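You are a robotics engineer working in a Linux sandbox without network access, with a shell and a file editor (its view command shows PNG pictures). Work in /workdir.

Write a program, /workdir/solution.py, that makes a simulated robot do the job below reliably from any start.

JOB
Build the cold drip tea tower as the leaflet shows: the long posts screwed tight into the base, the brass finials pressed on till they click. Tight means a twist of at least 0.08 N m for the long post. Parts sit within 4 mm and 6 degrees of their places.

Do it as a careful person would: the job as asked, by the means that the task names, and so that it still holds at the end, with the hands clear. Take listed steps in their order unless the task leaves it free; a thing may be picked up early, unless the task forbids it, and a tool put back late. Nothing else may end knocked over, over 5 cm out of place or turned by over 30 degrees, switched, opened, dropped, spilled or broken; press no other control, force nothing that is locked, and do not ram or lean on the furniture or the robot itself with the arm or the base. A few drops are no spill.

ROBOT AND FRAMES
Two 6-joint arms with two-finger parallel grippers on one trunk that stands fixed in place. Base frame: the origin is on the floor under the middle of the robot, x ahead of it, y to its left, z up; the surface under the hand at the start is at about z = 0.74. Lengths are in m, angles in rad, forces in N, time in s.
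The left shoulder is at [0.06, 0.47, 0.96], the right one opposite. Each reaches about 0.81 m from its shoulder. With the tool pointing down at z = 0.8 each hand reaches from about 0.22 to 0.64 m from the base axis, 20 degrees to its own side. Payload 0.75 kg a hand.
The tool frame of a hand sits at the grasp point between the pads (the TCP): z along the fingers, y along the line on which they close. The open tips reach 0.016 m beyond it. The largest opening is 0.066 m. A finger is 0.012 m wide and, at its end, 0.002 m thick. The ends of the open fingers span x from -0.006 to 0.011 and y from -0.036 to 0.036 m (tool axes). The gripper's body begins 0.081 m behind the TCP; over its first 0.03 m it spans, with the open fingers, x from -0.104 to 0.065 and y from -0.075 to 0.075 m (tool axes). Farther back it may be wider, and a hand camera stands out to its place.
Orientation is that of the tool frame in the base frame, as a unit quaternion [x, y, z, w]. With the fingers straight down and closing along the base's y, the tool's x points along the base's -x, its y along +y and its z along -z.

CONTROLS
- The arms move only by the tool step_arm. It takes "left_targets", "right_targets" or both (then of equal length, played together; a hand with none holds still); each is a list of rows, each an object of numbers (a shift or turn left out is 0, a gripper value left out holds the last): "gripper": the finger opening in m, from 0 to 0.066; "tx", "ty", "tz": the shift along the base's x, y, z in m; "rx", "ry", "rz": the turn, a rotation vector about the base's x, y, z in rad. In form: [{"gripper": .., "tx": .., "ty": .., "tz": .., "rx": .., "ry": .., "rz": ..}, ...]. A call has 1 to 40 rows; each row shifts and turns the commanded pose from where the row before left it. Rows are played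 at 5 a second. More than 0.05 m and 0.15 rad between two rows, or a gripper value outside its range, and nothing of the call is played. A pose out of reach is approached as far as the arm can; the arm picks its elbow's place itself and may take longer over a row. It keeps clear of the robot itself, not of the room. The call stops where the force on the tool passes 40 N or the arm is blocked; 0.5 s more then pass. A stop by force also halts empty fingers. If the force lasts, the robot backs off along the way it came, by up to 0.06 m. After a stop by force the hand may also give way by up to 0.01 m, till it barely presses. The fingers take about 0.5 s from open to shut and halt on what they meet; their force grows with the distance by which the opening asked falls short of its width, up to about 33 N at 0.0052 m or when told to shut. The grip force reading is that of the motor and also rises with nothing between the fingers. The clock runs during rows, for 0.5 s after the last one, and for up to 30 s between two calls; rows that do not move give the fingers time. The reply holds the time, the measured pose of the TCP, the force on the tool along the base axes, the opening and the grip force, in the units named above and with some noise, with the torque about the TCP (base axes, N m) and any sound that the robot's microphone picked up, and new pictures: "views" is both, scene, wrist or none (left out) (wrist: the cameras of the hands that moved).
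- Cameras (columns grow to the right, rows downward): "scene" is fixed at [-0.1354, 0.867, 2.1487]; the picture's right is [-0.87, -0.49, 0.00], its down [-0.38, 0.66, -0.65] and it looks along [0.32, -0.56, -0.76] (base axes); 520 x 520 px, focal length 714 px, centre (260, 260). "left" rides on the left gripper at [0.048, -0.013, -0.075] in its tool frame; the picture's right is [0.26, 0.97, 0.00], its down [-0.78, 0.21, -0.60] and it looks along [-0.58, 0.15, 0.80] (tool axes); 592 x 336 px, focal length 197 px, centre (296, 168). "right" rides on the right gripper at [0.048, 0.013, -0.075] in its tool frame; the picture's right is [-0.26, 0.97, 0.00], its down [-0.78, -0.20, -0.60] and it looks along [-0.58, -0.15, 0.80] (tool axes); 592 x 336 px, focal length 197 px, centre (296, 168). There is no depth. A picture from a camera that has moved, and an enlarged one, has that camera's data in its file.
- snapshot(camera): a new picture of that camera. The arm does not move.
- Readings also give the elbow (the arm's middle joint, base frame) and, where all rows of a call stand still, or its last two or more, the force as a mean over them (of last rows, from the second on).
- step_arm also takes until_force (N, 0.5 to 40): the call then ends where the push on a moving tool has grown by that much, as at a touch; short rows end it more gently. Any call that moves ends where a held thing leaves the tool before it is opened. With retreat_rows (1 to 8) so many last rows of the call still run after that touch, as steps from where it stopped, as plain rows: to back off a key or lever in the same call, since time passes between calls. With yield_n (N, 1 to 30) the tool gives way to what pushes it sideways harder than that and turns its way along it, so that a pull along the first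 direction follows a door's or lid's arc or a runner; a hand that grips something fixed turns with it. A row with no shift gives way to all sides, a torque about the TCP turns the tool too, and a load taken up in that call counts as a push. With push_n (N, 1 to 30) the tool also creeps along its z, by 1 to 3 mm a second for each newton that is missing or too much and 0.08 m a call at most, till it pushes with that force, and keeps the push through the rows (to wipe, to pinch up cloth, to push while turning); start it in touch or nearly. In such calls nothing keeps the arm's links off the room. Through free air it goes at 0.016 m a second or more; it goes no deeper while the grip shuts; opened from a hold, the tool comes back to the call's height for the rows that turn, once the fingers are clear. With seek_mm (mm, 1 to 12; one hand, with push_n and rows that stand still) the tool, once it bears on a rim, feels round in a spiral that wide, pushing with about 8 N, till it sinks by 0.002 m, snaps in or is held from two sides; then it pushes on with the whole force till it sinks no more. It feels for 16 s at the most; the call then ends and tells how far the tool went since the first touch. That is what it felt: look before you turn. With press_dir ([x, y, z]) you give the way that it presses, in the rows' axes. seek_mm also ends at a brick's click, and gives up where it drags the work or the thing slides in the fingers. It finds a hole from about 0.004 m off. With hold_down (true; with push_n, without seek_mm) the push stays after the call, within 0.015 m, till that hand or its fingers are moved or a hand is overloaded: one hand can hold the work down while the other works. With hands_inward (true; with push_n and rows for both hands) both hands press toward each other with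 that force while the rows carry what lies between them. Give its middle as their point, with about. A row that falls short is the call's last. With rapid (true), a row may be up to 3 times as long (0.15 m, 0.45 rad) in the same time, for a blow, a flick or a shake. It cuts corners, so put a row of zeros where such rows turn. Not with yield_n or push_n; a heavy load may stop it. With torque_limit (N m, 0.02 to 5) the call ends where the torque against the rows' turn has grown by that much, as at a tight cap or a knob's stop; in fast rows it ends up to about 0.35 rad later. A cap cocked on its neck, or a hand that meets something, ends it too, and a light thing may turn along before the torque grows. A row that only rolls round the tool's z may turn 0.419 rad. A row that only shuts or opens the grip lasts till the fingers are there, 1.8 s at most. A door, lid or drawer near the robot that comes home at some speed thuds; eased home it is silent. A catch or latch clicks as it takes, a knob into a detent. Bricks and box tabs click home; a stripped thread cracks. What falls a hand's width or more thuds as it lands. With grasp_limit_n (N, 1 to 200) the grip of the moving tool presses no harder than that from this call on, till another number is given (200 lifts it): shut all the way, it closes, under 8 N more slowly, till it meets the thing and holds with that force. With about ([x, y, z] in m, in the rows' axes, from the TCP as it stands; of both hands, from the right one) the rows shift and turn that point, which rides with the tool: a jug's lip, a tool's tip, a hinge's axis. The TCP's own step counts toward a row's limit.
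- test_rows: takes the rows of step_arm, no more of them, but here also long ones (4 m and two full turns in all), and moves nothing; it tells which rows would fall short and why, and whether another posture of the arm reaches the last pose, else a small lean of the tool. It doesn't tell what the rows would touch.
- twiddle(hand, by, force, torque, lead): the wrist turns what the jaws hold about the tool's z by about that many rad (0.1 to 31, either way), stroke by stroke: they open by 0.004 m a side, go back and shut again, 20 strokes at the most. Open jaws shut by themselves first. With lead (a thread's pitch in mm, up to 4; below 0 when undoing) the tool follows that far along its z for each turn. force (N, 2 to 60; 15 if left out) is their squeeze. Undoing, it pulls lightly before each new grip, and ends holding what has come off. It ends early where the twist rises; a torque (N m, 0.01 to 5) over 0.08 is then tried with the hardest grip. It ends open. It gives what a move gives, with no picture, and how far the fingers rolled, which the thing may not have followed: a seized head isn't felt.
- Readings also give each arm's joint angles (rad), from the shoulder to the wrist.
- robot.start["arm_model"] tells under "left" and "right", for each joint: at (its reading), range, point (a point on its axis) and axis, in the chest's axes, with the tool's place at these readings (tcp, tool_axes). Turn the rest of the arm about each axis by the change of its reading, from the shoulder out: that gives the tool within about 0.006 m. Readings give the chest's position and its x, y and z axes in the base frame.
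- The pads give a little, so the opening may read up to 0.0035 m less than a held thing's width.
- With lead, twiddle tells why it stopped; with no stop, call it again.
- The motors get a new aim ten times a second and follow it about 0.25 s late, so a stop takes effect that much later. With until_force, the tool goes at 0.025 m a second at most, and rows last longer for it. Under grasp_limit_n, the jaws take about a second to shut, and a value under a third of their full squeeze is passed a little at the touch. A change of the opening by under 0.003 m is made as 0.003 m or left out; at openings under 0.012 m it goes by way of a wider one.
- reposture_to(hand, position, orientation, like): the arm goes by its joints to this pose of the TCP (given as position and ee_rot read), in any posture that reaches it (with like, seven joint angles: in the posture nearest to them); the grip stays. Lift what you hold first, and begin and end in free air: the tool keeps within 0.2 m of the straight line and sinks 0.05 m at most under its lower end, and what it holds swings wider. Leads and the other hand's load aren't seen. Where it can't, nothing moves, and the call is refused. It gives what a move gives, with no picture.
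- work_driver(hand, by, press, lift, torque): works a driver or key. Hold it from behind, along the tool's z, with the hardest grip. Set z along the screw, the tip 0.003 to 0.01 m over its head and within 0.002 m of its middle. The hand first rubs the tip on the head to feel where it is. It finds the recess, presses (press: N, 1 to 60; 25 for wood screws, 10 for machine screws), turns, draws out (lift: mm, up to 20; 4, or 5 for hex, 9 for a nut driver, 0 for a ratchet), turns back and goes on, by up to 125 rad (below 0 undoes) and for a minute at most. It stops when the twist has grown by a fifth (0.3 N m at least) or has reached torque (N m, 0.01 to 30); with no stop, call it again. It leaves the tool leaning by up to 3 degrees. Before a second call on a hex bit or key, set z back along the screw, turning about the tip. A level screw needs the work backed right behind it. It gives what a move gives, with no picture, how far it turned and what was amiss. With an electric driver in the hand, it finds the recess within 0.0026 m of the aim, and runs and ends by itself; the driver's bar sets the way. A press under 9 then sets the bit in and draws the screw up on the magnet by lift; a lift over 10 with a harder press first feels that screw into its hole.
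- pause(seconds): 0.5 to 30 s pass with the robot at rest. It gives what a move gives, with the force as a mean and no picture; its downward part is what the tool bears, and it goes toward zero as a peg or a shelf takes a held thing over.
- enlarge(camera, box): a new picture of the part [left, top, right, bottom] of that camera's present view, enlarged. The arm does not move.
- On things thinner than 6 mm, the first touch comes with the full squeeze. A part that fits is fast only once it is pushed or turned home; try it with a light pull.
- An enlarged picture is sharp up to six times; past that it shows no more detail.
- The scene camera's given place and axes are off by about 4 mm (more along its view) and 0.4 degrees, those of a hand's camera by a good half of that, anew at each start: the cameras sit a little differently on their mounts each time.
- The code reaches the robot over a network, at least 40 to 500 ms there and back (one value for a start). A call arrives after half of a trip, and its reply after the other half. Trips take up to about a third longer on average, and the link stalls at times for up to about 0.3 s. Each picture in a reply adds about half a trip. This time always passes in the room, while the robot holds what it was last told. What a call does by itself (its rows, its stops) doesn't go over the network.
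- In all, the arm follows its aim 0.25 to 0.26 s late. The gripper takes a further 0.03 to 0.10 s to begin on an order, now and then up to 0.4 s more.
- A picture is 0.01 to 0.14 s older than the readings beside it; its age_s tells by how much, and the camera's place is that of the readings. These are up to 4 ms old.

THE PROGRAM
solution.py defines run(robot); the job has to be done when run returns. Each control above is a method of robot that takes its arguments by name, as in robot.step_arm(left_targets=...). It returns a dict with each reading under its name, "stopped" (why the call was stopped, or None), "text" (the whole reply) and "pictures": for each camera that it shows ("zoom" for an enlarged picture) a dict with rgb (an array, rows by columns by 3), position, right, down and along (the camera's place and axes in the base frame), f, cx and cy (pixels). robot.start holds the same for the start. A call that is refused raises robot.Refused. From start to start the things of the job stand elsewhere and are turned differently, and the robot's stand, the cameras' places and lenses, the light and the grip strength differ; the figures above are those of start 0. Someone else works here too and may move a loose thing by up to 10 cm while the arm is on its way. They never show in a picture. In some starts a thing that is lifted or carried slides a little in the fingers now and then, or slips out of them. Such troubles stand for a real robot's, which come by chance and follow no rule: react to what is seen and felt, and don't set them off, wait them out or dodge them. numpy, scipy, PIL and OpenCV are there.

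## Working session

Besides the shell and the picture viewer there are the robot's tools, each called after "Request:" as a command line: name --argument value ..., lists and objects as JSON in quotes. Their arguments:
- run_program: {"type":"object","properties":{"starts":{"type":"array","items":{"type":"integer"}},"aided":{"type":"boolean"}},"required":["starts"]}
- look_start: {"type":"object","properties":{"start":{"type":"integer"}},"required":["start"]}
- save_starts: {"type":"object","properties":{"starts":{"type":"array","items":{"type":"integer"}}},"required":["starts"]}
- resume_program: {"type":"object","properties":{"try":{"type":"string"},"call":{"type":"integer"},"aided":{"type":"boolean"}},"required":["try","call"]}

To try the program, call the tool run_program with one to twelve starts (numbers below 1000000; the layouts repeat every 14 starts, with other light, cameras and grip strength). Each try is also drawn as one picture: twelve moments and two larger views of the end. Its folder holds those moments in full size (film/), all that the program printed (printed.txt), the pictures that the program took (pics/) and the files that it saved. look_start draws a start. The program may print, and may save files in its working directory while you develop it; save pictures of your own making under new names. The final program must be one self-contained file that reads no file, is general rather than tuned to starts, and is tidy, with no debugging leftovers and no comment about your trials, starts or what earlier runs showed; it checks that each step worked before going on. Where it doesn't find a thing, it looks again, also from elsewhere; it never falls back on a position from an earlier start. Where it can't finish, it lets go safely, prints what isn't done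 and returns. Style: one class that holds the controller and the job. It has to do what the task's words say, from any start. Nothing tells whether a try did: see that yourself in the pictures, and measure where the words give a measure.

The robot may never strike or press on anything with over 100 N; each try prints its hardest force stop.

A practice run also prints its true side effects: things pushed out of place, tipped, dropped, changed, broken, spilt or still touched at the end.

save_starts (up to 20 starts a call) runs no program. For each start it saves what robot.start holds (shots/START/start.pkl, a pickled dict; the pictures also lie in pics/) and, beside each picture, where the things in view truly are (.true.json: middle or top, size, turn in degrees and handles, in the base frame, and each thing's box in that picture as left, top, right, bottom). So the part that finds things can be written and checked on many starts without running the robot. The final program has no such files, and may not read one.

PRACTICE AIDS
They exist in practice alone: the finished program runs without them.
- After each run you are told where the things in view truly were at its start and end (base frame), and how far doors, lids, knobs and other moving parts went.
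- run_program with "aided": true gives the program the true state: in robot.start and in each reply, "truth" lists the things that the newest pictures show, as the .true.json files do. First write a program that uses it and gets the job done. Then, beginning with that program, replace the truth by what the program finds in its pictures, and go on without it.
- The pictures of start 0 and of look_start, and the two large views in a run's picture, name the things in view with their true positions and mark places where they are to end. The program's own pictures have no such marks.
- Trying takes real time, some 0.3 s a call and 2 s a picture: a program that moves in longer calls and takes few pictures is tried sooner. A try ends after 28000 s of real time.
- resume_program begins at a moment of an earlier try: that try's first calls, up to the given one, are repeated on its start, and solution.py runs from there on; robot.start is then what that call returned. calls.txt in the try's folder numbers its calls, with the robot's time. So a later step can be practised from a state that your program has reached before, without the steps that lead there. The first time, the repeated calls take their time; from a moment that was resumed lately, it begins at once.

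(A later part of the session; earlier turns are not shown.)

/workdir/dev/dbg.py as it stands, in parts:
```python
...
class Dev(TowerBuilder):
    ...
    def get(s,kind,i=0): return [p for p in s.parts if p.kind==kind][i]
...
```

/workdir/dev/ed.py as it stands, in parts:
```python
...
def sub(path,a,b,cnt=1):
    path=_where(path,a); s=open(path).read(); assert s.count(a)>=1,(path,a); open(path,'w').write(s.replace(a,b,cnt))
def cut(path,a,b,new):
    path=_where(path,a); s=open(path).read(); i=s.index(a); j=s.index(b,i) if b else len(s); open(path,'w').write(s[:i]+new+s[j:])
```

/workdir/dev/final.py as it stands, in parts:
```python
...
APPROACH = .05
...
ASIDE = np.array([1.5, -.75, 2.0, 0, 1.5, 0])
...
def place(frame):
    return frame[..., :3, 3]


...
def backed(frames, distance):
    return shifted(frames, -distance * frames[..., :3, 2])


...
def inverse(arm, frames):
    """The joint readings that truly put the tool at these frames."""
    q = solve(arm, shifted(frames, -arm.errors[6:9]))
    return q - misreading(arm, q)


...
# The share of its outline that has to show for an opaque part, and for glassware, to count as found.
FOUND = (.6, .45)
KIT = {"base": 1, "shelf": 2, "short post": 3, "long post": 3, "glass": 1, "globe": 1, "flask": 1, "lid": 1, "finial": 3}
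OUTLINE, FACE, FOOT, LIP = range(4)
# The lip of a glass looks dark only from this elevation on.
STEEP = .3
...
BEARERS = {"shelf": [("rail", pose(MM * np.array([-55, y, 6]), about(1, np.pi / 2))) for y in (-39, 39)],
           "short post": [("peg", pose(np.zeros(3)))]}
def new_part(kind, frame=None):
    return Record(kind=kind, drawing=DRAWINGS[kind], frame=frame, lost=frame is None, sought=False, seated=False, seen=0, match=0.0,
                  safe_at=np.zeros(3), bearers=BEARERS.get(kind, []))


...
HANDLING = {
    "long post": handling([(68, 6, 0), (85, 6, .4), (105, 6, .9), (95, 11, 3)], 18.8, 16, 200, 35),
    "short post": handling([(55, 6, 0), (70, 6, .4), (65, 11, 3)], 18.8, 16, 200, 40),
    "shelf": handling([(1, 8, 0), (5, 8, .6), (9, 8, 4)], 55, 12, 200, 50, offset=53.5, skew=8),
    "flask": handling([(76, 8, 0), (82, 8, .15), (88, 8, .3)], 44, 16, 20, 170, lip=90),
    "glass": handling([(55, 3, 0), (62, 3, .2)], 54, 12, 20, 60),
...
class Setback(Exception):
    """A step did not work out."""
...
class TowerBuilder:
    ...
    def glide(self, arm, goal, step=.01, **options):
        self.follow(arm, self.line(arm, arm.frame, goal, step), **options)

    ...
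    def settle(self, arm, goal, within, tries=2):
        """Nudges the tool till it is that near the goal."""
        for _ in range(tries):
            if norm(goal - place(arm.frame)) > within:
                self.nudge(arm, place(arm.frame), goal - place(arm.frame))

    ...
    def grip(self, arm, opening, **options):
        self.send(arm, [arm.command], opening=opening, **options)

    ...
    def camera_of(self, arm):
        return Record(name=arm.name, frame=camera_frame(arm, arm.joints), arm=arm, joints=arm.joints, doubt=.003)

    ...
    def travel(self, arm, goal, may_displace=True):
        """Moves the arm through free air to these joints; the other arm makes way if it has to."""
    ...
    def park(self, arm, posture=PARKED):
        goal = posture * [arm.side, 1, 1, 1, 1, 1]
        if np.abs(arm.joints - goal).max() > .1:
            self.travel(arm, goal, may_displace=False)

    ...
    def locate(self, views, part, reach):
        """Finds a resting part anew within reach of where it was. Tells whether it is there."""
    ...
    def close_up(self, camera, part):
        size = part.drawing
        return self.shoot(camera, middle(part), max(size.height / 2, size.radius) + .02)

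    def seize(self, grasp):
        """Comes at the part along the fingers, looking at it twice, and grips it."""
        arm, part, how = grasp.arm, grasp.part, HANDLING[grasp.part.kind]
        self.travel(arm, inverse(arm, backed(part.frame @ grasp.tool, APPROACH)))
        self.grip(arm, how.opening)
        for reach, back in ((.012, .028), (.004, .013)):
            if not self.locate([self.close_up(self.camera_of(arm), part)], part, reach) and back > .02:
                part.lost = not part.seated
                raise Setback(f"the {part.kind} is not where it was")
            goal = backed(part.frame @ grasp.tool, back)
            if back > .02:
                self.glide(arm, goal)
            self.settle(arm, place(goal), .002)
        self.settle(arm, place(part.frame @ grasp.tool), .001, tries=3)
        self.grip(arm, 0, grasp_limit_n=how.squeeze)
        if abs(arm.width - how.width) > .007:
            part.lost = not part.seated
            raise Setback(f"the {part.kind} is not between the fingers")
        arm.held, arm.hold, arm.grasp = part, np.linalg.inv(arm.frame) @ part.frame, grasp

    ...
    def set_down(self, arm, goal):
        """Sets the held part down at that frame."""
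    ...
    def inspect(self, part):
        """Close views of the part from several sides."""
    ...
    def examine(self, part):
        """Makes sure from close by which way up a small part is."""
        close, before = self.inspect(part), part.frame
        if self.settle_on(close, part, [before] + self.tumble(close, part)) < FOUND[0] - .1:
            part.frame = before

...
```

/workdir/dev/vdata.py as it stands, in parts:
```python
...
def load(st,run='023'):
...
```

```bash
cd /workdir; sed -n 1760,2103p solution.py
```

```text
                    self.nudge(arm, place(arm.frame), .03 * UP, step=.007)
                elif self.clearance(arm, arm.joints[None])[0] < .02:
                    self.grip(arm, min(arm.width + .016, OPEN))
                    self.nudge(arm, place(arm.frame), -APPROACH * arm.frame[:3, 2], step=.008)
        with suppress(*TROUBLES):
            if not self.tower_shows:
                self.find_tower()
            if step.part is not None and step.turned < 2 * THREAD.caught:
                self.confirm(step)

    def carry_out(self, step):
        """Works at the step till it is done, or till setbacks or detours have become too many."""
        setbacks = 0
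        for arm in self.arms:
            arm.mishaps = []
        for _ in range(40):
            try:
                self.advance(step)
            except TROUBLES as trouble:
                print(f"Setback: {trouble}.")
                setbacks += 3 if isinstance(trouble, Impasse) else 1
                self.recover(step)
            if step.done or setbacks > 8:
                break
        return step.done

    def withdraw(self):
        """Sets down what a hand still holds, where it was taken from, and takes both hands away from the work."""
        for arm in 2 * self.arms:
            with suppress(*TROUBLES):
                if arm.held:
                    self.set_down(arm, arm.grasp.origin)
                self.park(arm)

    def build(self):
        """Goes through the leaflet's steps in their order and says how far it got."""
        try:
            self.prepare()
        except TROUBLES as trouble:
            print(f"The tower is not begun: {trouble}.")
            return
        for step in self.steps:
            if not self.carry_out(step):
                break
        self.withdraw()
        missing = [step.kind for step in self.steps if not step.done]
        print(f"Not done: {', '.join(missing)}." if missing else "The tower is built.")

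    # ------------------------------------------------------------ finding things

    def overview(self):
        """The scene camera's picture at twice its size."""
        width, height = self.optics["scene"].size // 2
        tiles = [[self.call("enlarge", camera="scene", box=[int(x), int(y), int(x + width), int(y + height)])["pictures"]["zoom"]
                  for x in (0, width)] for y in (0, height)]
        view = make_view({**tiles[0][0], "rgb": np.vstack([np.hstack([tile["rgb"] for tile in row]) for row in tiles])}, self.scene)
        self.mask_robot(view)
        return view

    def around(self, part):
        return [other for other in self.parts + self.fixtures if other is not part and not other.lost]

    def surface(self, points):
        """The points brought down onto the board or, beside it, onto the table."""
        beside = (np.abs(points - self.board)[..., :2] > BOARD[:2]).any(-1)
        return points * [1, 1, 0] + (self.board[2] - BOARD[2] * beside)[..., None] * UP

    def refine(self, views, part, tilt):
        """Fits a roughly placed part, which may tilt that far, to the views. Tells how well they bear it out."""
        views, others = best_views(views, part, 5), self.around(part)
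        cameras = [view.camera for view in views]
        pivot, rise = pose(landmark(part)), .0001 if len(views) == 1 else .001
        memory, play = remember(cameras), [wobble(camera, camera.doubt, 2 * camera.doubt) for camera in cameras]
        if part.kind in ("base", "shelf"):
            fit(views, [part], [slide([part], pivot, .003, 0, rise)], others, slack=.004)
            self.find_holes(views, part, 1.05)
        for slack, rise in ((.006, .006), (.006, .0007), (.003, .0007)) if tilt else ((.004, rise),):
            fit(views, [part], [slide([part], pivot, .005, .03 + tilt, rise, tilt)] + play, others, slack)
            if tilt:
                points = undersides(part)
                part.frame = shifted(part.frame, max((self.surface(points) - points)[:, 2].max(), 0) * UP)
        recall(memory)
        return trust(part)

    def clashes(self, part):
        return any(overlap(part, other) for other in self.parts if not other.lost and other is not part)

    def settle_on(self, views, part, frames):
        """Refines the part from each of these frames and keeps the best, rather upright than tilted. Returns its merit."""
        trials = [(frame, 0) for frame in frames if not lean(frame)] + [(frame, .1) for frame in frames if len(views) > 1]

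        def attempt(trial):
            part.frame, tilt = trial
            return self.refine(views, part, tilt) - .8 * tilt - self.clashes(part)

        return best_of([part], attempt, trials)

    def tumble(self, views, part):
        """The frames, of all directions near the part's place, that the views bear out best."""
        views, others, size = best_views(views, part, 4), self.around(part), part.drawing
        centre, trials = landmark(part), []
        for tilt in np.linspace(0, np.pi, 11):
            for azimuth in np.linspace(0, 2 * np.pi, int(18 * np.sin(tilt)) + 1, endpoint=False):
                part.frame = resting(size, self.surface(centre), tilt, azimuth)
                part.frame = shifted(part.frame, (centre - landmark(part)) * [1, 1, 0])
                frames = shifted(part.frame, lattice(.003, .012, .012, .003))
                support = support_at(views, part, frames, .003, others)
                trials.append((support.max() + (not tilt), frames[support.argmax()]))
        return [frame for _, frame in sorted(trials, key=lambda trial: -trial[0])[:7]]

    def grid(self, half):
        return self.surface(self.board + lattice(GRID, *half, 0))

    def whereabouts(self, kind, widely=False):
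        """The spots where lost parts of that kind are sought: round where they were last, or all over the board."""
        spots, last = self.grid(FIELD + .2), [middle(part) for part in self.lost(kind) if part.frame is not None]
        keep = (np.abs(spots - self.board)[:, :2] < FIELD).all(1) & (widely or len(last) < len(self.lost(kind)))
        for spot in last:
            keep |= norm((spots - spot)[:, :2]) < .2
        return spots[keep & (spots[:, 0] < self.board[0] + FIELD[0])]

    def candidates(self, kind, views, spots, tilt, count):
        """The likeliest of these spots for such a part that rests with that tilt."""
        probe = new_part(kind)
        size, others = probe.drawing, self.around(probe)
        for other in self.parts:
            if not other.lost:
                spots = spots[gap_to(other, spots + size.radius * UP, .5 * min(size.radius, size.height)) > 0]
        trials = [resting(size, spots + (0 if tilt else RAISED.get(kind, 0)) * UP, tilt, azimuth)
                  for azimuth in (np.arange(0, 2 * np.pi, 4 * GRID / size.height) if tilt else [0])]
        support, found = np.array([scan(views, probe, frames, GRID, others) for frames in trials]), []
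        for _ in range(3 * count):
            trial, spot = np.unravel_index(support.argmax(), support.shape)
            support[:, norm(spots - spots[spot]) < 1.5 * size.radius] = 0
            found.append(new_part(kind, trials[trial][spot]))
        return sorted(found, key=self.clashes)[:count]

    def lost(self, kind=None):
        return [part for part in self.parts if part.lost and kind in (None, part.kind)]

    def accept(self, views, probe, frames, leniency=0.0):
        """Takes the probe's place for a lost part of its kind, if the views bear it out.

        Faint glassware will do only where it has not been seen yet or has been sought in vain.
        """
        if self.lost(probe.kind):
            merit = self.settle_on(views, probe, frames) + leniency
            part = min(self.lost(probe.kind), key=lambda part: 1 if part.frame is None else norm(middle(part) - middle(probe)))
            if merit > FOUND[part.kind in GLASSWARE and (part.frame is None or part.sought)]:
                part.frame, part.lost = probe.frame, False

    def find(self, kind, views, widely=False):
        """Searches the views for the lost parts of that kind, as they usually stand."""
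        if self.lost(kind):
            probes = self.candidates(kind, views, self.whereabouts(kind, widely), 0, len(self.lost(kind)) + 3)
            for probe in sorted(probes, key=lambda probe: -self.settle_on(views, Record(**vars(probe)), [probe.frame])):
                self.accept(views, probe, [probe.frame])

    def find_fallen(self, kind, views, widely, tried):
        """Searches the views for lost parts that lie in any way, and takes a close look at what may be one."""
        spots = self.whereabouts(kind, widely)
        probes = [probe for tilt in (0, FALLEN.get(kind, np.pi / 2)) for probe in self.candidates(kind, views, spots, tilt, 4)]
        merits = [self.settle_on(views, probe, [probe.frame] + self.tumble(views, probe)) for probe in probes]
        limit = len(tried) + 3
        for k in np.argsort(merits)[::-1]:
            probe = probes[k]
            untried = all(norm(middle(probe) - spot) > .02 for spot in tried)
            if self.lost(kind) and merits[k] > .25 and len(tried) < limit and untried:
                tried.append(middle(probe))
                close = self.inspect(probe)
                self.accept(close, probe, [probe.frame] + self.tumble(close, probe), leniency=.05)

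    def inspect(self, part):
        """Close views of the part from several sides."""
        arm = min((arm for arm in self.arms if not arm.held), key=lambda arm: norm(arm.shoulder - middle(part)))
        views = [self.close_up(self.scene, part)]
        for elevation, azimuth in ((1.2, None), (.6, 0), (.6, np.pi / 2)):
            if self.look_from(arm, middle(part), .2, elevation, azimuth, [self.other(arm).joints], room=.04):
                views.append(self.close_up(self.camera_of(arm), part))
        return views

    def examine(self, part):
        """Makes sure from close by which way up a small part is."""
        close, before = self.inspect(part), part.frame
        if self.settle_on(close, part, [before] + self.tumble(close, part)) < FOUND[0] - .1:
            part.frame = before

    def search(self, views, kinds):
        """Looks over the table from more and more places, till no part of these kinds is lost."""
        missed = [part for part in self.lost() if part.kind in kinds and part.frame is not None]
        spots = [self.surface(middle(part)) for part in missed]
        spots += [self.board + [x, y, 0] for x in (-.1, .12) for y in (-.38, -.19, 0, .19, .38)]
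        tried = {kind: [] for kind in kinds}
        for looks in range(len(spots) + 1):
            for kind in kinds:
                if len(views) > 1:
                    self.find(kind, views, looks > 3)
                if self.lost(kind) and (looks in (2, 6) or not spots):
                    self.find_fallen(kind, views, looks > 3, tried[kind])
            if not spots or not any(map(self.lost, kinds)):
                break
            spot = spots.pop(int(np.argmin([self.promise(spot, views, missed) for spot in spots])))
            for arm in sorted(self.arms, key=lambda arm: norm(arm.shoulder - spot))[:1 + (abs(spot[1]) < .2)]:
                if not arm.held and self.look_from(arm, spot, .28, 1.15, None, [self.other(arm).joints], room=.05):
                    views.append(self.shoot(self.camera_of(arm)))
        for part in missed:
            if part.kind in ("finial", "lid") and not part.lost and not tried[part.kind]:
                self.examine(part)
        for part in self.parts:
            part.sought = part.lost
            if not part.lost:
                self.leaflet = max(self.leaflet, middle(part)[0] + part.drawing.radius + .01 - self.board[0])

    def check_scene(self, wanted):
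        """Looks whether the loose parts are still in their places. Searches for those newly lost or of the wanted kind."""
        view = self.shoot(self.scene, self.board, BOARD[1] + .03)
        for part in self.loose():
            if len(outline(view, part, hiders(view, part, self.around(part))).points) > 30:
                nearby = shifted(part.frame, lattice(.002, .002, .002, 0))
                part.lost = support_at([view], part, nearby, .002, self.around(part)).max() < .15
        lacking = not any(part.kind == wanted for part in self.loose())
        kinds = [kind for kind in KIT if any(not part.sought or kind == wanted and lacking for part in self.lost(kind))]
        if kinds:
            self.clear_view()
            self.search([self.overview()], kinds)

    def find_tower(self):
        """Searches the scene camera's picture for the tower, which may have been moved far."""
        self.clear_view()
        self.retrace([self.overview()], self.tower(), .11)
        self.tower_shows = True

    def clear_view(self):
        for arm in self.arms:
            self.park(arm, ASIDE)
            if not arm.held:
                self.grip(arm, OPEN)

    def promise(self, spot, views, missed):
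        """Low for a spot near where a missed part was last, or one that no view shows from near."""
        places = [middle(part) for part in missed if part.lost]
        if places:
            return norm(np.array(places) - spot).min()
        return sum(in_sight(view, spot) / norm(place(view.camera.frame) - spot) ** 2 for view in views)

    # ------------------------------------------------------------ calibrating

    def calibrate(self, views, parts, motions, slack, afresh=False):
        """Sharpens the arms' error models by fitting the parts' outlines to these views, or makes them afresh."""
        cameras = [view.camera for view in views if view.camera is not self.scene]
        arms = [arm for arm in self.arms if any(camera.arm is arm for camera in cameras)]
        doubts = [ARM_DOUBT if afresh else arm.doubt for arm in arms]
        errors = [[(camera, camera_slopes(arm, camera.joints) @ doubt) for camera in cameras if camera.arm is arm]
                  for arm, doubt in zip(arms, doubts)]
        for camera in cameras:
            camera.frame, camera.doubt = camera_frame(camera.arm, camera.joints), .0003
        gone = np.ravel([afresh * arm.errors / np.diag(ARM_DOUBT) for arm in arms])
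        motions = errors + motions + [wobble(camera, .0005, .0015) for camera in cameras]
        amounts, covariance = fit(views, parts, motions, self.parts, slack, gone)
        for k, (arm, doubt) in enumerate(zip(arms, doubts)):
            own = slice(k * len(ARM_DOUBT), (k + 1) * len(ARM_DOUBT))
            arm.errors, arm.doubt = arm.errors + doubt @ amounts[own], doubt @ np.linalg.cholesky(covariance[own, own])
        self.take_in(self.now)

    def adjust(self, views, slack):
        """Fits the arms, the scene camera and all found parts to each other."""
        parts = [part for part in self.parts if not part.lost]
        motions = [wobble(self.scene, .006, .008), slide(parts, self.base.frame, .01, .01, 0, 0)]
        motions += [slide([part], part.frame, .005, .03, .0002 if part is self.base else .002) for part in parts]
        self.calibrate(views, parts, motions, slack, afresh=True)
        self.board, self.scene.doubt = place(self.base.frame) * [1, 1, 0] + self.board * UP, 0

    def sight(self, view):
        """Takes one picture of a hand's camera into its arm's error model, if it shows the found parts."""
        camera, arm, parts = view.camera, view.camera.arm, [part for part in self.parts if not part.lost]
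        before = arm.errors, arm.doubt
        guess = camera.frame = camera_frame(arm, camera.joints)
        slopes = camera_slopes(arm, camera.joints) @ arm.doubt
        half = np.clip(2.5 * norm(slopes[3:]).max(), .03, .14)
        swivel([view], parts, half, half / 7)
        spread = slopes @ slopes.T + np.diag(np.repeat([.004, .01], 3)) ** 2
        arm.errors = arm.errors + arm.doubt @ slopes.T @ np.linalg.solve(spread, twist_between(guess, camera.frame))
        self.calibrate([view], parts, [wobble(camera, .001, .003)], .012)
        seen = sum(part.seen for part in parts)
        if seen > 60 and sum(part.seen * part.match for part in parts) > .5 * seen:
            return True
        arm.errors, arm.doubt = before
        return False

    def tour(self, arm):
        """Takes pictures of the board from high postures that bring out the arm's errors."""
        toward, views = np.arctan2(*(self.board - arm.shoulder)[1::-1]), []
        for reach, height, off, tilt, swing, roll in TOUR:
            azimuth = toward + arm.side * off
            spot = arm.shoulder * [1, 1, 0] + reach * heading(azimuth) + height * UP
            self.move(arm, [inverse(arm, pose(spot, tool_axes(azimuth + swing, tilt, roll)))])
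            views.append(self.shoot(self.camera_of(arm)))
        self.move(arm, [PARKED * [arm.side, 1, 1, 1, 1, 1]])
        return views

    def prepare(self):
        """Finds the base, calibrates the arms and the cameras, and finds all parts."""
        for arm in self.arms:
            self.resync(arm, arm.joints)
        for posture in (ASIDE, PARKED, ASIDE):
            for arm in self.arms:
                self.move(arm, np.array([PARKED, posture]) * [arm.side, 1, 1, 1, 1, 1])
            overview = self.overview()
            self.find("base", [overview])
            if not self.base.lost:
                break
        else:
            raise Setback("the base is not to be seen")
        self.board = place(self.base.frame) * [1, 1, 0] + self.board * UP
        self.find("shelf", [overview])
        self.register([overview] + [view for arm in self.arms for view in self.tour(arm)])

    def register(self, pictures):
        views = pictures[:1]
        for _ in range(2):
            views += [view for view in pictures if not any(view is known for known in views) and self.sight(view)]
            self.adjust(views, .008)
        if min(sum(view.camera.name == name for view in views) for name in HANDS) < 4:
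            raise Setback("the hands' cameras do not make out the base")
        for part in self.parts[:3]:
            if not part.lost:
                self.refine(views, part, 0)
        for kind in ("shelf", "short post", "long post"):
            self.find(kind, views)
        self.adjust(views, .004)
        for view in pictures[1:]:
            if not any(view is known for known in views):
                view.camera.frame = camera_frame(view.camera.arm, view.camera.joints)
        posts = [place(part.frame) for part in self.parts if part.kind == "long post" and not part.lost]
        self.fixtures = [new_part("rack", pose(self.surface(a + t * (b - a))))
                         for a in posts for b in posts if norm(a - b) < .08 for t in (-.25, .25)]
        self.search(pictures, KIT)
        cups = [cup for cup in self.candidates("cup", pictures, self.grid(BOARD[:2]), 0, 3) if self.refine(pictures, cup, 0) > .45]
        self.fixtures += cups or [new_part("cup", pose(self.surface(place(part.frame))))
                                  for part in self.parts if part.kind == "globe" and not part.lost]


def run(robot):
    TowerBuilder(robot).build()
```

```bash
cd /workdir; ls runs | tail -15; ls shots | head -60 | tr '\n' ' '; echo; cat dev/mkfinal.py; cat dev/mkp.sh; cat dev/repro.py
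```

```text
036_start95
036_start96
036_start97
036_start98
036_start99
037_start104
037_start105
037_start106
037_start107
037_start108
037_start109
037_start110
037_start111
037_start112
037_start113
0 1 10 11 12 13 2 3 4 5 6 65 69 7 8 9 
16:05 run 025 start12 built all up to finials (sound is reply['heard']=='snap' at 10-15 N). 8 parallel starts -> OOM (3.4 GB sandbox). Pad is z 0..16 of the tool. torque_limit useless (false stops, misses tight). Other hand holds base while screwing
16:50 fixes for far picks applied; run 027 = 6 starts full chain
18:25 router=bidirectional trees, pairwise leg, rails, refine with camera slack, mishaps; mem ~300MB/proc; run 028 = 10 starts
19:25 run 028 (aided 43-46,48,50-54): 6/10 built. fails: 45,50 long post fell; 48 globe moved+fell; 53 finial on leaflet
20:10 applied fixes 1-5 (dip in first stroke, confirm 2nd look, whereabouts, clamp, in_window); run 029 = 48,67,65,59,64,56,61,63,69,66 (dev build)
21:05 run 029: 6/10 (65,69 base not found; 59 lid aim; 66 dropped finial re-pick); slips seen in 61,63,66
import glob,re,ast
text=''
for f in sorted(glob.glob('/workdir/dev/p[0-8]_*.py')):
    t=open(f).read().strip('\n')
    text+=('' if not text else '\n\n' if t.startswith(' ') else '\n\n\n')+t
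text='\n'.join(l for l in text.split('\n') if 'self.trace(' not in l)
text+='\n\n\ndef run(robot):\n    TowerBuilder(robot).build()\n'
ast.parse(text); open('/workdir/dev/final.py','w').write(text); print(len(text.split('\n')),'lines; longest',max(map(len,text.split('\n'))))
#!/bin/bash
cd /workdir/dev; cat p0_math.py p1_shapes.py p2_vision.py p3_ctl.py $(ls p[4-8]_*.py 2>/dev/null) dbg.py "$@" > ../solution.py; python3 -c "import ast;ast.parse(open('../solution.py').read())"
import subprocess,pickle,json,os,glob,sys
subprocess.run('cd /workdir/dev; cat p0_math.py p1_shapes.py p2_vision.py p3_ctl.py p[4-8]_*.py dbg.py > /tmp/build_%d.py'%os.getpid(),shell=True,check=True)
exec(compile(open('/tmp/build_%d.py'%os.getpid()).read(),'/tmp/build_%d.py'%os.getpid(),'exec'))
def L(*a): print(*a)
def state(run,ck,call=None):
    """world of checkpoint ck, arms as after that call"""
    run='/workdir/runs/'+run; C=pickle.load(open(run+'/calls.pkl','rb')); call=call or ck
    while 'left_position' not in C[call-1][2]: call-=1
    b=Dev.resume(Record(start=C[call-1][2]),run+'/ck_%d.pkl'%ck); b.C=C; return b
from PIL import Image
def picture(run,call):
    f=pickle.load(open('/workdir/looks/%s/files.pkl'%run,'rb'))[call]; d=json.load(open(f)); d['rgb']=np.array(Image.open(f[:-4]+'png').convert('RGB')); return d
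def at(b,call):
    while 'left_position' not in b.C[call-1][2]: call-=1
    b.take_in(b.C[call-1][2])
def view_at(b,run,call):
    at(b,call); name=b.C[call-1][1]['camera']; v=make_view(picture(run,call),b.scene if name=='scene' else b.camera_of(b.left if name=='left' else b.right)); b.mask_robot(v); return v
def overview_at(b,run,call):
    at(b,call); T=[[picture(run,call+2*i+j) for j in (0,1)] for i in (0,1)]
    v=make_view({**T[0][0],'rgb':np.vstack([np.hstack([t['rgb'] for t in r]) for r in T])},b.scene); b.mask_robot(v); return v
def index_pictures(run):
    R='/workdir/runs/'+run
    fs=sorted([f for f in glob.glob(R+'/pics/*.png') if not os.path.basename(f).startswith('000')],key=lambda f:int(os.path.basename(f).split('_')[0]))
    C=pickle.load(open(R+'/calls.pkl','rb')); calls=[i+1 for i,c in enumerate(C) if 'camera' in c[1]]; assert len(calls)==len(fs)
    m={k:v[:-3]+'json' for k,v in zip(calls,fs)}; os.makedirs('/workdir/looks/'+run,exist_ok=True); pickle.dump(m,open('/workdir/looks/%s/files.pkl'%run,'wb')); return m
def last_ck(run,call): return max(k for k in (int(f.split('_')[-1][:-4]) for f in glob.glob('/workdir/runs/%s/ck_*.pkl'%run)) if k<=call)
```

```bash
cd /workdir; ls runs/037_start109; cat runs/037_start109/printed.txt; ls shots/11; python3 - <<'E'
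import json,glob
for s in (9,11,65,69):
    for f in sorted(glob.glob(f'/workdir/shots/{s}/**/*scene*.true.json',recursive=True)):
        d=json.load(open(f))
        L=d if isinstance(d,list) else d.get('things',d)
        for t in L:
            if 'finial' in json.dumps(t): print(s,json.dumps(t)[:400])
E
cat dev/t_flip.py; cat dev/t_flip2.py; cat dev/e15.py; sed -n 1,120p dev/dbg.py
```

```text
calls.txt
film
film.png
pics
printed.txt
solution.py
Setback: the finial can't be aimed at its place.
Setback: the finial can't be aimed at its place.
Setback: the finial can't be aimed at its place.
Setback: the left arm was stopped in row 3 (left hand): the held thing left the tool; the commanded pose is now the measured one.
The tower is built.
pics
start.pkl
9 {"name": "brass finial", "centre": [0.701, 0.207, 0.751], "size": [0.024, 0.024, 0.026], "yaw": -125.0, "tilt": 87, "foot_top_z": [0.736, 0.766], "box": [272, 215, 285, 226]}
9 {"name": "brass finial", "centre": [0.454, 0.423, 0.763], "size": [0.024, 0.024, 0.026], "yaw": 55.0, "tilt": 0, "foot_top_z": [0.75, 0.776], "box": [121, 196, 132, 210]}
9 {"name": "brass finial", "centre": [0.63, 0.105, 0.763], "size": [0.024, 0.024, 0.026], "yaw": 90.0, "tilt": 0, "foot_top_z": [0.75, 0.776], "box": [272, 248, 284, 264]}
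11 {"name": "brass finial", "centre": [0.493, 0.153, 0.763], "size": [0.024, 0.024, 0.026], "yaw": -19.0, "tilt": 0, "foot_top_z": [0.75, 0.776], "box": [294, 212, 305, 226]}
11 {"name": "brass finial", "centre": [0.671, 0.176, 0.753], "size": [0.024, 0.024, 0.026], "yaw": -21.0, "tilt": 143, "foot_top_z": [0.734, 0.772], "box": [364, 194, 377, 207]}
11 {"name": "brass finial", "centre": [0.58, 0.055, 0.763], "size": [0.024, 0.024, 0.026], "yaw": 90.0, "tilt": 0, "foot_top_z": [0.75, 0.776], "box": [350, 231, 361, 246]}
65 {"name": "brass finial", "centre": [0.701, 0.208, 0.751], "size": [0.024, 0.024, 0.026], "yaw": -125.0, "tilt": 87, "foot_top_z": [0.736, 0.766], "box": [120, 292, 135, 309]}
65 {"name": "brass finial", "centre": [0.454, 0.423, 0.763], "size": [0.024, 0.024, 0.026], "yaw": 55.0, "tilt": 0, "foot_top_z": [0.75, 0.776], "box": [156, 445, 174, 468]}
65 {"name": "brass finial", "centre": [0.63, 0.105, 0.763], "size": [0.024, 0.024, 0.026], "yaw": 90.0, "tilt": 0, "foot_top_z": [0.75, 0.776], "box": [185, 267, 198, 283]}
69 {"name": "brass finial", "centre": [0.618, 0.183, 0.763], "size": [0.024, 0.024, 0.026], "yaw": -7.0, "tilt": 0, "foot_top_z": [0.75, 0.776], "box": [166, 324, 180, 342]}
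69 {"name": "brass finial", "centre": [0.58, 0.115, 0.763], "size": [0.024, 0.024, 0.026], "yaw": 90.0, "tilt": 0, "foot_top_z": [0.75, 0.776], "box": [202, 303, 215, 320]}
69 {"name": "brass finial", "centre": [0.324, -0.023, 0.763], "size": [0.024, 0.024, 0.026], "yaw": -136.0, "tilt": 0, "foot_top_z": [0.75, 0.776], "box": [356, 285, 369, 301]}
exec(open('repro.py').read())
import re
Dev.trace=lambda *a:None
np.set_printoptions(precision=2)
def flipped(p): return p.frame@pose(p.drawing.height*UP,about(0,np.pi))
for run in sys.argv[1:]:
    if not os.path.exists('/workdir/looks/%s/files.pkl'%run): index_pictures(run)
    Ls=open('/workdir/runs/%s/log.txt'%run).read().split('\n')
    for i,l in enumerate(Ls):
        m=re.match(r'== plan .* : finial \[([^\]]*)\]',l)
        if not m: continue
        pos=np.array(m.group(1).split(),float)*1e-3
        try: calls=[int(Ls[i+k].split()[0]) for k in (1,2)]
        except Exception: continue
        b=state(run,last_ck(run,calls[0]),calls[0])
        P=[p for p in b.parts if p.kind=='finial' and p.frame is not None and norm(place(p.frame)-pos)<.004]
        if not P: print(run,calls,'moved'); continue
        p=P[0]; p.lost=False; out=[]
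        for c,reach in zip(calls,(.012,.004)):
            v=view_at(b,run,c); ok=b.locate([v],p,reach); good=p.frame; a=(p.match,p.seen)
            p.frame=flipped(p); ok2=b.locate([v],p,.006); out.append('%.2f/%d flip %.2f/%d dz %.1f'%(*a,p.match,p.seen,(middle(p)[2]-(place(good)+good[:3,2]*.013)[2])*1e3)); p.frame=good
        print(run,calls,'lean %.1f'%lean(p.frame),*out,sep=' | ',flush=True)
exec(open('repro.py').read())
Dev.trace=lambda *a:None
np.set_printoptions(precision=2)
m=pickle.load(open('/tmp/m109.pkl','rb'))
b=state('036_start95',1001,1006); ims=[]
p=[p for p in b.parts if p.kind=='finial' and p.frame[0,3]>.65][0]; true=p.frame; print(middle(p),p.frame[:3,2])
for c in (1048,1050):
    f='/workdir/runs/037_start109/'+m[c]; d=json.load(open(f[:-3]+'json')); d['rgb']=np.array(Image.open(f).convert('RGB'))
    v=make_view(d,Record(name='left',frame=picture_frame(d),doubt=.003)); eye=place(v.camera.frame)
    ray=unit(v.camera.frame[:3,:3]@np.r_[(np.array([296,168])-v.centre)/v.f,1]); dist=(.753-eye[2])/ray[2]; print('eye',eye,'elev',np.arcsin(-ray[2]),dist)
    for D in (-.01,0,.01):
        mid=eye+ray*(dist+D)
        for name,R in (('upright',np.eye(3)),('true',true[:3,:3]),('flip of true',true[:3,:3]@about(0,np.pi)),('inverted',about(0,np.pi))):
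            p.frame=pose(mid-.013*R[:,2],R); ok=b.locate([v],p,.012); print(c,D,name,ok,'%.2f/%d'%(p.match,p.seen),middle(p)*1e3)
            if D==0: ims.append(overlay(v,[p]))
Image.fromarray(np.vstack([np.hstack(ims[:4]),np.hstack(ims[4:])])).resize((1776,504)).save('/tmp/m.png')
def run(robot): go(Dev(robot))

import pickle, time, traceback, resource
from PIL import Image
np.set_printoptions(precision=1,suppress=True,linewidth=200)
def L(*a):
    with open('log.txt','a') as f: print(*a,file=f)
def overlay(view,parts,others=()):
    im=view.rgb.clip(0,255).astype(np.uint8).copy()
    cs,_=cv2.findContours(view.hidden,cv2.RETR_LIST,cv2.CHAIN_APPROX_NONE); cv2.drawContours(im,cs,-1,(0,200,255),1)
    for p in parts:
        e=outline(view,p,[o for o in (*parts,*others) if o is not p])
        for u in project(view,e.points)[0]: im[int(u[1]),int(u[0])]=(0,0,255); im[int(u[1])-1,int(u[0])]=(0,255,0)
    return im
def mkpart(kind,p,R=np.eye(3),sure=True):
    x=new_part(kind,pose(p,R)); x.seated=kind=="base"; return x
def kit(B):
    B=np.array([B[0],B[1],.75]); P=[mkpart('base',B)]+[mkpart('shelf',B+o) for o in ([-.095,.205,.012],[.085,.305,.012])]
    for y in (-.15,-.22,-.29): P+=[mkpart('long post',B+[.13,y,.007]),mkpart('short post',B+[.035,y,0])]
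    return P
KIND={'tea flask':'flask','leaf glass':'glass','water globe':'globe','globe lid':'lid','brass finial':'finial','ring shelf':'shelf','tower base':'base','long post':'long post','short post':'short post'}
class Dev(TowerBuilder):
    npic=0
    def __init__(s,robot):
        s.log=[]; super().__init__(robot)
    def call(s,control,**kw):
        try: r=s.raw=super().call(control,**kw)
        except Setback as e: L('!  refused',s.ncall0+len(s.log),e); raise
        s.log.append((control,kw,{k:v for k,v in r.items() if k!='pictures'},[(a.joints,a.command,a.sag.copy()) for a in s.arms]))
        if 'text' in r:
            extra=[l for l in r['text'].split('\n') if not l.startswith(('t:','left_','right_','chest','left joints','right joints')) and 'has an f' not in l and l.strip() and l.strip()!='taken']
            extra=[l for l in extra if not l.startswith('stops so far')]
            if extra or r.get('stopped'): L('  [%d %s]'%(s.ncall0+len(s.log),control),r.get('stopped'),extra)
        return r
    def show(s,arm,tag='',goal=None):
        e='' if goal is None else twist_between(goal,arm.frame)*1e3
        print('%d t%.0f'%(len(s.log),s.now['t']),tag,place(arm.frame)*1e3,e,'lag',(arm.joints-arm.command)*1e3,'F',arm.force,'w%.1f'%(arm.width*1e3),s.now[arm.name+'_finger_force'])
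    def pic(s,view,parts=None,tag=''):
        s.npic+=1; Image.fromarray(overlay(view,s.parts if parts is None else parts)).save('d%04d_%03d_%s%s.png'%(s.ncall0+len(s.log),s.npic,view.camera.name,tag))
    def shoot(s,*a,**k):
        s.last=super().shoot(*a,**k); return s.last
    def tshow(s,part,tag=''):
        t=s.truth(part.kind,middle(part)); L('   truth',tag,part.kind,t,'est mid',middle(part)*1e3,'z0 %.1f'%(place(part.frame)[2]*1e3),'lean',part.frame[:2,2]*1e3)
    def trace(s,arm,p,m):
        if getattr(s,'lasttrace',None)==(len(s.log),len(m)): return
        s.lasttrace=(len(s.log),len(m))
        L('   %d t%.0f'%(s.ncall0+len(s.log),s.now['t']),p.kind,p.seen,'%.2f'%p.match,m*1e3,'F',arm.force,'w%.1f'%(arm.width*1e3))
    def observe(s,*a,**k):
        s.views=super().observe(*a,**k); s.seenparts=[Record(**vars(p)) for p in s.parts if p.seated or s.carried(p)]; return s.views
    def pics(s,tag=''):
        for v in s.views: s.pic(v,s.seenparts,tag)
    def dump(s,name='state.pkl'):
        pickle.dump(dict(arms=s.arms,parts=s.parts,scene=s.scene,log=s.log),open(name,'wb'))
    ncall0=0
    def ckpt(s,tag=''):
        n=s.ncall0+len(s.log); d={k:v for k,v in s.__dict__.items() if k not in('robot','raw','log','now','views','last','seenparts')}
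        for v in d['optics'].values(): v.rgb=None; v.slopes={}; v.hidden=None
        pickle.dump(d,open('ck_%d.pkl'%n,'wb')); L('CKPT',n,tag,'t',s.now['t'])
    @classmethod
    def resume(cls,robot,path):
        s=cls.__new__(cls); s.__dict__.update(pickle.load(open(path,'rb'))); s.robot=robot; s.log=[]; s.ncall0=int(path.split('_')[-1][:-4]); s.npic=0
        if not hasattr(s.scene,'doubt'): s.scene.doubt=0
        if not hasattr(s,'tower_shows'): s.tower_shows=True
        for a in s.arms:
            if not hasattr(a,'bias'): a.bias=np.zeros(3)
            if not hasattr(a,'mishaps'): a.mishaps=[]
        s.fixtures=[f for f in s.fixtures if f.kind!='stand']+[new_part(k,shifted(m,place(f.frame))) for f in s.fixtures if f.kind=='stand' for k,m in BEARERS['shelf']]
        for p in s.parts+getattr(s,'fixtures',[]):
            if not hasattr(p,'bearers'): p.bearers=BEARERS.get(p.kind,[])
            p.drawing=DRAWINGS[p.kind]
            if not hasattr(p,'safe_at'): p.safe_at=np.zeros(3)
            if not hasattr(p,'sought'): p.sought=False
        s.take_in(robot.start if 'left_position' in robot.start else s.call('pause',seconds=.5)); return s
    def truth(s,kind,near=None,cam='scene'):
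        T=[t for t in s.call('snapshot',camera=cam).get('truth',[]) if KIND.get(t['name'])==kind]
        if near is not None: T=sorted(T,key=lambda t:norm(np.array(t['centre'])-near))[:1]
        return [(t['centre'],t['yaw'],t['tilt'],t['foot_top_z']) for t in T]
    def true_parts(s,things):
        for t in things:
            k=KIND.get(t['name'])
            if k in ('flask','glass','globe','lid','finial'):
                c=np.array(t['centre']); p=np.array([c[0],c[1],t['foot_top_z'][0]])
                if not any(o.kind==k and norm(place(o.frame)-p)<.02 for o in s.parts): s.parts.append(mkpart(k,p,sure=False))
    def get(s,kind,i=0): return [p for p in s.parts if p.kind==kind][i]
    def devworld(s,B):
        s.base=s.parts[0]; s.home=pose([*B,.75]); s.B=np.array([*B,.768]); s.board=np.array([*B,.75]); s.leaflet=.225; s.chance=np.random.default_rng(0)
        s.fixtures=[mkpart('rack',s.board+[.13,y,0]) for y in np.linspace(-.13,-.31,7)]+[mkpart('cup',s.board+[-.085,-.35,0])]
    def plan(s,step):
        t=time.process_time(); g=super().plan(step); T=g.part.frame@g.tool; T2=g.goal@g.spin@g.tool
        L('== plan',step.kind,':',g.part.kind,place(g.part.frame)*1e3,g.arm.name,'cost %.1f tilt %.2f>%.2f'%(g.cost,np.arccos(-T[2,2]),np.arccos(-T2[2,2])),'cpu %.1f'%(time.process_time()-t),'t%.0f'%s.now['t'],'final' if g.final else place(g.goal)*1e3)
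        return g
    def advance(s,step):
        try: super().advance(step)
        except TROUBLES as e:
            if isinstance(e,ValueError): L(traceback.format_exc()[-1500:])
            L('!! SETBACK',s.ncall0+len(s.log),'t%.0f'%s.now['t'],step.kind,e); s.nset=getattr(s,'nset',0)+1
            s.pic(s.last,[p for p in s.parts if p.frame is not None],'set')
            if hasattr(s,'views') and s.views[-1] is s.last: s.pics('set')
            if s.nset>MAXSET: raise RuntimeError('too many setbacks')
            raise
    def retrace(s,views,parts,reach):
        f=s.base.frame; super().retrace(views,parts,reach); L('   retrace',[(p.kind,p.seen,round(p.match,2)) for p in parts],twist_between(f,s.base.frame)[[0,1,5]]*1e3)
    def padinfo(s,arm,part):
        M=np.linalg.inv(arm.frame)@part.frame; a=M[:3,2]; p=place(M); n=unit(np.cross(a,[0,1,0])); n*=np.sign(n[2]); 
        return 'off %.1f y %.1f tilt %.2f w %.1f ff %.1f'%((p-[.0035,0,0])@n*1e3,(p-a*(p@a))[1]*1e3,np.arccos(-arm.frame[2,2]),arm.width*1e3,s.now[arm.name+'_finger_force'])
    def stroke(s,way,dip,squeeze):
        z=way.arm.frame[2,3]; super().stroke(way,dip,squeeze); o=s.other(way.arm); L('      stroke %.2f'%way.sweep,s.padinfo(way.arm,way.part),'Tz',s.now[way.arm.name+'_torque'][2],'F',way.arm.force,'holder',o.force)
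    def aim(s,arm,step,watcher):
        m=super().aim(arm,step,watcher); s.pics('aim'+step.kind.replace(' ','')); return m
    def sits(s,step,hands):
        m=super().sits(step,hands); s.pics('conf'+step.kind.replace(' ',''))
        if not m: L('!  does not sit',s.ncall0+len(s.log))
        return m
    def search(s,views,kinds):
        lost=s.lost(); L('!  search',s.ncall0+len(s.log),'t%.0f'%s.now['t'],[p.kind for p in lost]); super().search(views,kinds)
        if s.now['t']>200 and len(lost)<5:
            for p in lost: L('   found' if not p.lost else '   LOST',p.kind,None if p.frame is None else (middle(p)*1e3,p.frame[:3,2]*1e3),s.ncall0+len(s.log),'t%.0f'%s.now['t'])
    def carry_out(s,step):
        if step.done: return True
        ok=super().carry_out(step)
        if ok: s.tshow(step.part); s.tshow(s.base)
```

```bash
cd /workdir/dev; sed "s/: finial/: lid/; s/p.kind=='finial'/p.kind=='lid'/" t_flip.py > t_flip3.py; time python3 t_flip3.py 036_start9{4,5,6,7,8,9} 036_start10{0,1,2,3} 2>&1 | tail -20; sed -n 120,200p dbg.py; cat ed.py; nproc; free -m
```

```text
036_start94 | [922, 925] | lean 0.0 | 0.90/79 flip 0.34/61 dz 2.5 | 0.96/71 flip 0.27/49 dz 2.5
036_start95 | [82, 84] | lean 0.0 | 0.87/84 flip 0.44/57 dz 2.5 | 0.80/82 flip 0.49/53 dz -1.8
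036_start95 | [1219, 1222] | lean 0.0 | 0.86/72 flip 0.63/68 dz 0.6 | 0.92/64 flip 0.52/54 dz 4.1
036_start96 | [1036, 1038] | lean 0.0 | 0.93/74 flip 0.48/69 dz 0.6 | 0.94/63 flip 0.57/58 dz -4.8
036_start97 | [1055, 1058] | lean 0.0 | 0.88/77 flip 0.57/69 dz 0.6 | 0.91/65 flip 0.55/56 dz -0.5
036_start98 | [892, 894] | lean 0.0 | 0.65/91 flip 0.25/63 dz 2.5 | 0.67/90 flip 0.21/53 dz 2.5
036_start99 | [1142, 1144] | lean 0.0 | 0.93/74 flip 0.54/70 dz -2.2 | 0.92/63 flip 0.49/55 dz -1.6
036_start100 | [87, 91] | lean 0.0 | 0.86/88 flip 0.31/54 dz 2.5 | 0.82/88 flip 0.27/44 dz 2.5
036_start100 | [1197, 1199] | lean 0.0 | 0.96/78 flip 0.58/72 dz 2.2 | 0.95/64 flip 0.57/51 dz 5.6
036_start101 | [84, 88] | lean 0.0 | 0.78/88 flip 0.37/57 dz 2.5 | 0.77/88 flip 0.31/52 dz 2.5
036_start101 | [1210, 1212] | lean 0.0 | 0.93/73 flip 0.51/70 dz 1.7 | 0.91/70 flip 0.48/62 dz 1.3
036_start102 | [1176, 1179] | lean 0.0 | 0.81/91 flip 0.29/58 dz 2.5 | 0.81/90 flip 0.42/45 dz 2.5
036_start103 | [1004, 1006] | lean 0.0 | 0.77/84 flip 0.43/58 dz 2.5 | 0.85/84 flip 0.49/53 dz 1.3
        if ok: s.tshow(step.part); s.tshow(s.base)
        s.ckpt('%s %s cpu %.0f wall %.0f mem %d'%(step.kind,ok,time.process_time(),time.time()-T0,resource.getrusage(0).ru_maxrss/1024)); return ok and not (STOP and STOP(s,step))
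    def prepare(s):
        if s.ncall0: return
        super().prepare()
        for p in s.parts+s.fixtures:
            if p.frame is None: L('  lost',p.kind)
            elif p.kind!='rack': L('  ',p.kind,middle(p)*1e3,'lean %.0f'%np.degrees(lean(p.frame)),p.seen,'%.2f'%p.match)
        s.ckpt('prepared cpu %.0f wall %.0f'%(time.process_time(),time.time()-T0))
T0=time.time(); MAXSET=14; STOP=None
def go(b):
    try: b.build()
    except Exception:
        L(traceback.format_exc()[-1500:]); print(traceback.format_exc()[-150:]); b.ckpt('fail')
    pickle.dump([(c,k,{a:v for a,v in r.items() if a not in('truth','arm_model')},j) for c,k,r,j in b.log],open('calls.pkl','wb'))
import glob
def _where(path,a):
    if path=='dbg.py': return '/workdir/dev/dbg.py'
    F=[f for f in sorted(glob.glob('/workdir/dev/p[0-8]_*.py')) if a in open(f).read()]; assert len(F)==1,(F,a); return F[0]
def sub(path,a,b,cnt=1):
    path=_where(path,a); s=open(path).read(); assert s.count(a)>=1,(path,a); open(path,'w').write(s.replace(a,b,cnt))
def cut(path,a,b,new):
    path=_where(path,a); s=open(path).read(); i=s.index(a); j=s.index(b,i) if b else len(s); open(path,'w').write(s[:i]+new+s[j:])
2
               total        used        free      shared  buff/cache   available
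Mem:            3984         440        3231          13         608        3543
Swap:              0           0           0
real	0m4.386s
user	0m4.376s
sys	0m0.085s
```

```bash
cd /workdir/dev; python3 - <<'E'
from ed import *
sub('','''FOUND = (.6, .45)
''','''FOUND = (.6, .45)
# A finial's outline is much the same from all sides: from close by, this share of it has to show to tell how it lies.
UNMISTAKABLE = .68
''')
sub('','''lost=frame is None, sought=False, seated=False, seen=0, match=0.0,
                  safe_at=np.zeros(3), bearers=BEARERS.get(kind, []))''','''lost=frame is None, sought=False, examined=False, seated=False,
                  seen=0, match=0.0, safe_at=np.zeros(3), bearers=BEARERS.get(kind, []))''')
cut('','''    def seize(self, grasp):''','''        self.settle(arm, place(part.frame @ grasp.tool), .001, tries=3)''','''    def identify(self, arm, part):
        """Makes sure, with the hand that is about to take it, that the part is there and lies as it was thought to."""
        if not self.locate([self.close_up(self.camera_of(arm), part)], part, .012):
            part.lost = not part.seated
            raise Setback(f"the {part.kind} is not where it was")
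        if part.kind == "finial" and part.match < UNMISTAKABLE and not (part.seated or part.examined):
            self.examine(part)
            raise Setback("it was not clear how the finial lay")

    def seize(self, grasp):
        """Comes at the part along the fingers, looking at it twice, and grips it."""
        arm, part, how = grasp.arm, grasp.part, HANDLING[grasp.part.kind]
        self.travel(arm, inverse(arm, backed(part.frame @ grasp.tool, APPROACH)))
        self.grip(arm, how.opening)
        self.identify(arm, part)
        goal = backed(part.frame @ grasp.tool, .028)
        self.glide(arm, goal)
        self.settle(arm, place(goal), .002)
        self.locate([self.close_up(self.camera_of(arm), part)], part, .004)
        self.settle(arm, place(backed(part.frame @ grasp.tool, .013)), .002)
''')
sub('','''        close, before = self.inspect(part), part.frame
''','''        close, before, part.examined = self.inspect(part), part.frame, True
''')
sub('','''                    self.set_down(arm, arm.grasp.origin)
                self.park(arm)''','''                    self.set_down(arm, arm.grasp.origin)
                self.park(arm, ASIDE)''')
sub('dbg.py','''            if not hasattr(p,'sought'): p.sought=False
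''','''            if not hasattr(p,'sought'): p.sought=False
            if not hasattr(p,'examined'): p.examined=False
''')
E
python3 mkfinal.py; diff final.py old/v12/final.py; grep -n "self.trace(" p*.py; git status 2>/dev/null | head -3
```

```text
2113 lines; longest 132
312,313d311
< # A finial's outline is much the same from all sides: from close by, this share of it has to show to tell how it lies.
< UNMISTAKABLE = .68
402,403c400,401
<     return Record(kind=kind, drawing=DRAWINGS[kind], frame=frame, lost=frame is None, sought=False, examined=False, seated=False,
<                   seen=0, match=0.0, safe_at=np.zeros(3), bearers=BEARERS.get(kind, []))
---
>     return Record(kind=kind, drawing=DRAWINGS[kind], frame=frame, lost=frame is None, sought=False, seated=False, seen=0, match=0.0,
>                   safe_at=np.zeros(3), bearers=BEARERS.get(kind, []))
1326,1334d1323
<     def identify(self, arm, part):
<         """Makes sure, with the hand that is about to take it, that the part is there and lies as it was thought to."""
<         if not self.locate([self.close_up(self.camera_of(arm), part)], part, .012):
<             part.lost = not part.seated
<             raise Setback(f"the {part.kind} is not where it was")
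<         if part.kind == "finial" and part.match < UNMISTAKABLE and not (part.seated or part.examined):
<             self.examine(part)
<             raise Setback("it was not clear how the finial lay")
< 
1340,1345c1329,1336
<         self.identify(arm, part)
<         goal = backed(part.frame @ grasp.tool, .028)
<         self.glide(arm, goal)
<         self.settle(arm, place(goal), .002)
<         self.locate([self.close_up(self.camera_of(arm), part)], part, .004)
<         self.settle(arm, place(backed(part.frame @ grasp.tool, .013)), .002)
---
>         for reach, back in ((.012, .028), (.004, .013)):
>             if not self.locate([self.close_up(self.camera_of(arm), part)], part, reach) and back > .02:
>                 part.lost = not part.seated
>                 raise Setback(f"the {part.kind} is not where it was")
>             goal = backed(part.frame @ grasp.tool, back)
>             if back > .02:
>                 self.glide(arm, goal)
>             self.settle(arm, place(goal), .002)
1801c1792
<                 self.park(arm, ASIDE)
---
>                 self.park(arm)
1952c1943
<         close, before, part.examined = self.inspect(part), part.frame, True
---
>         close, before = self.inspect(part), part.frame
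p6_carry.py:16:        self.trace(self.right, part, twist_between(before, part.frame))
p6_carry.py:47:        self.trace(arm, part, twist_between(arm.frame, part.frame @ grasp.tool))
p6_carry.py:242:            self.trace(arm, part, miss)
p6_carry.py:260:            self.trace(arm, arm.held, np.array([place(arm.held.frame)[2] - floor]))
p6_carry.py:293:        self.trace(hands[0], part, miss)
p6_carry.py:327:            self.trace(arm, arm.held, np.r_[force / 1e3, twist_between(start, arm.frame)])
p6_carry.py:385:            self.trace(arm, part, np.r_[step.turned / 1e3, lefts[-1]])
```

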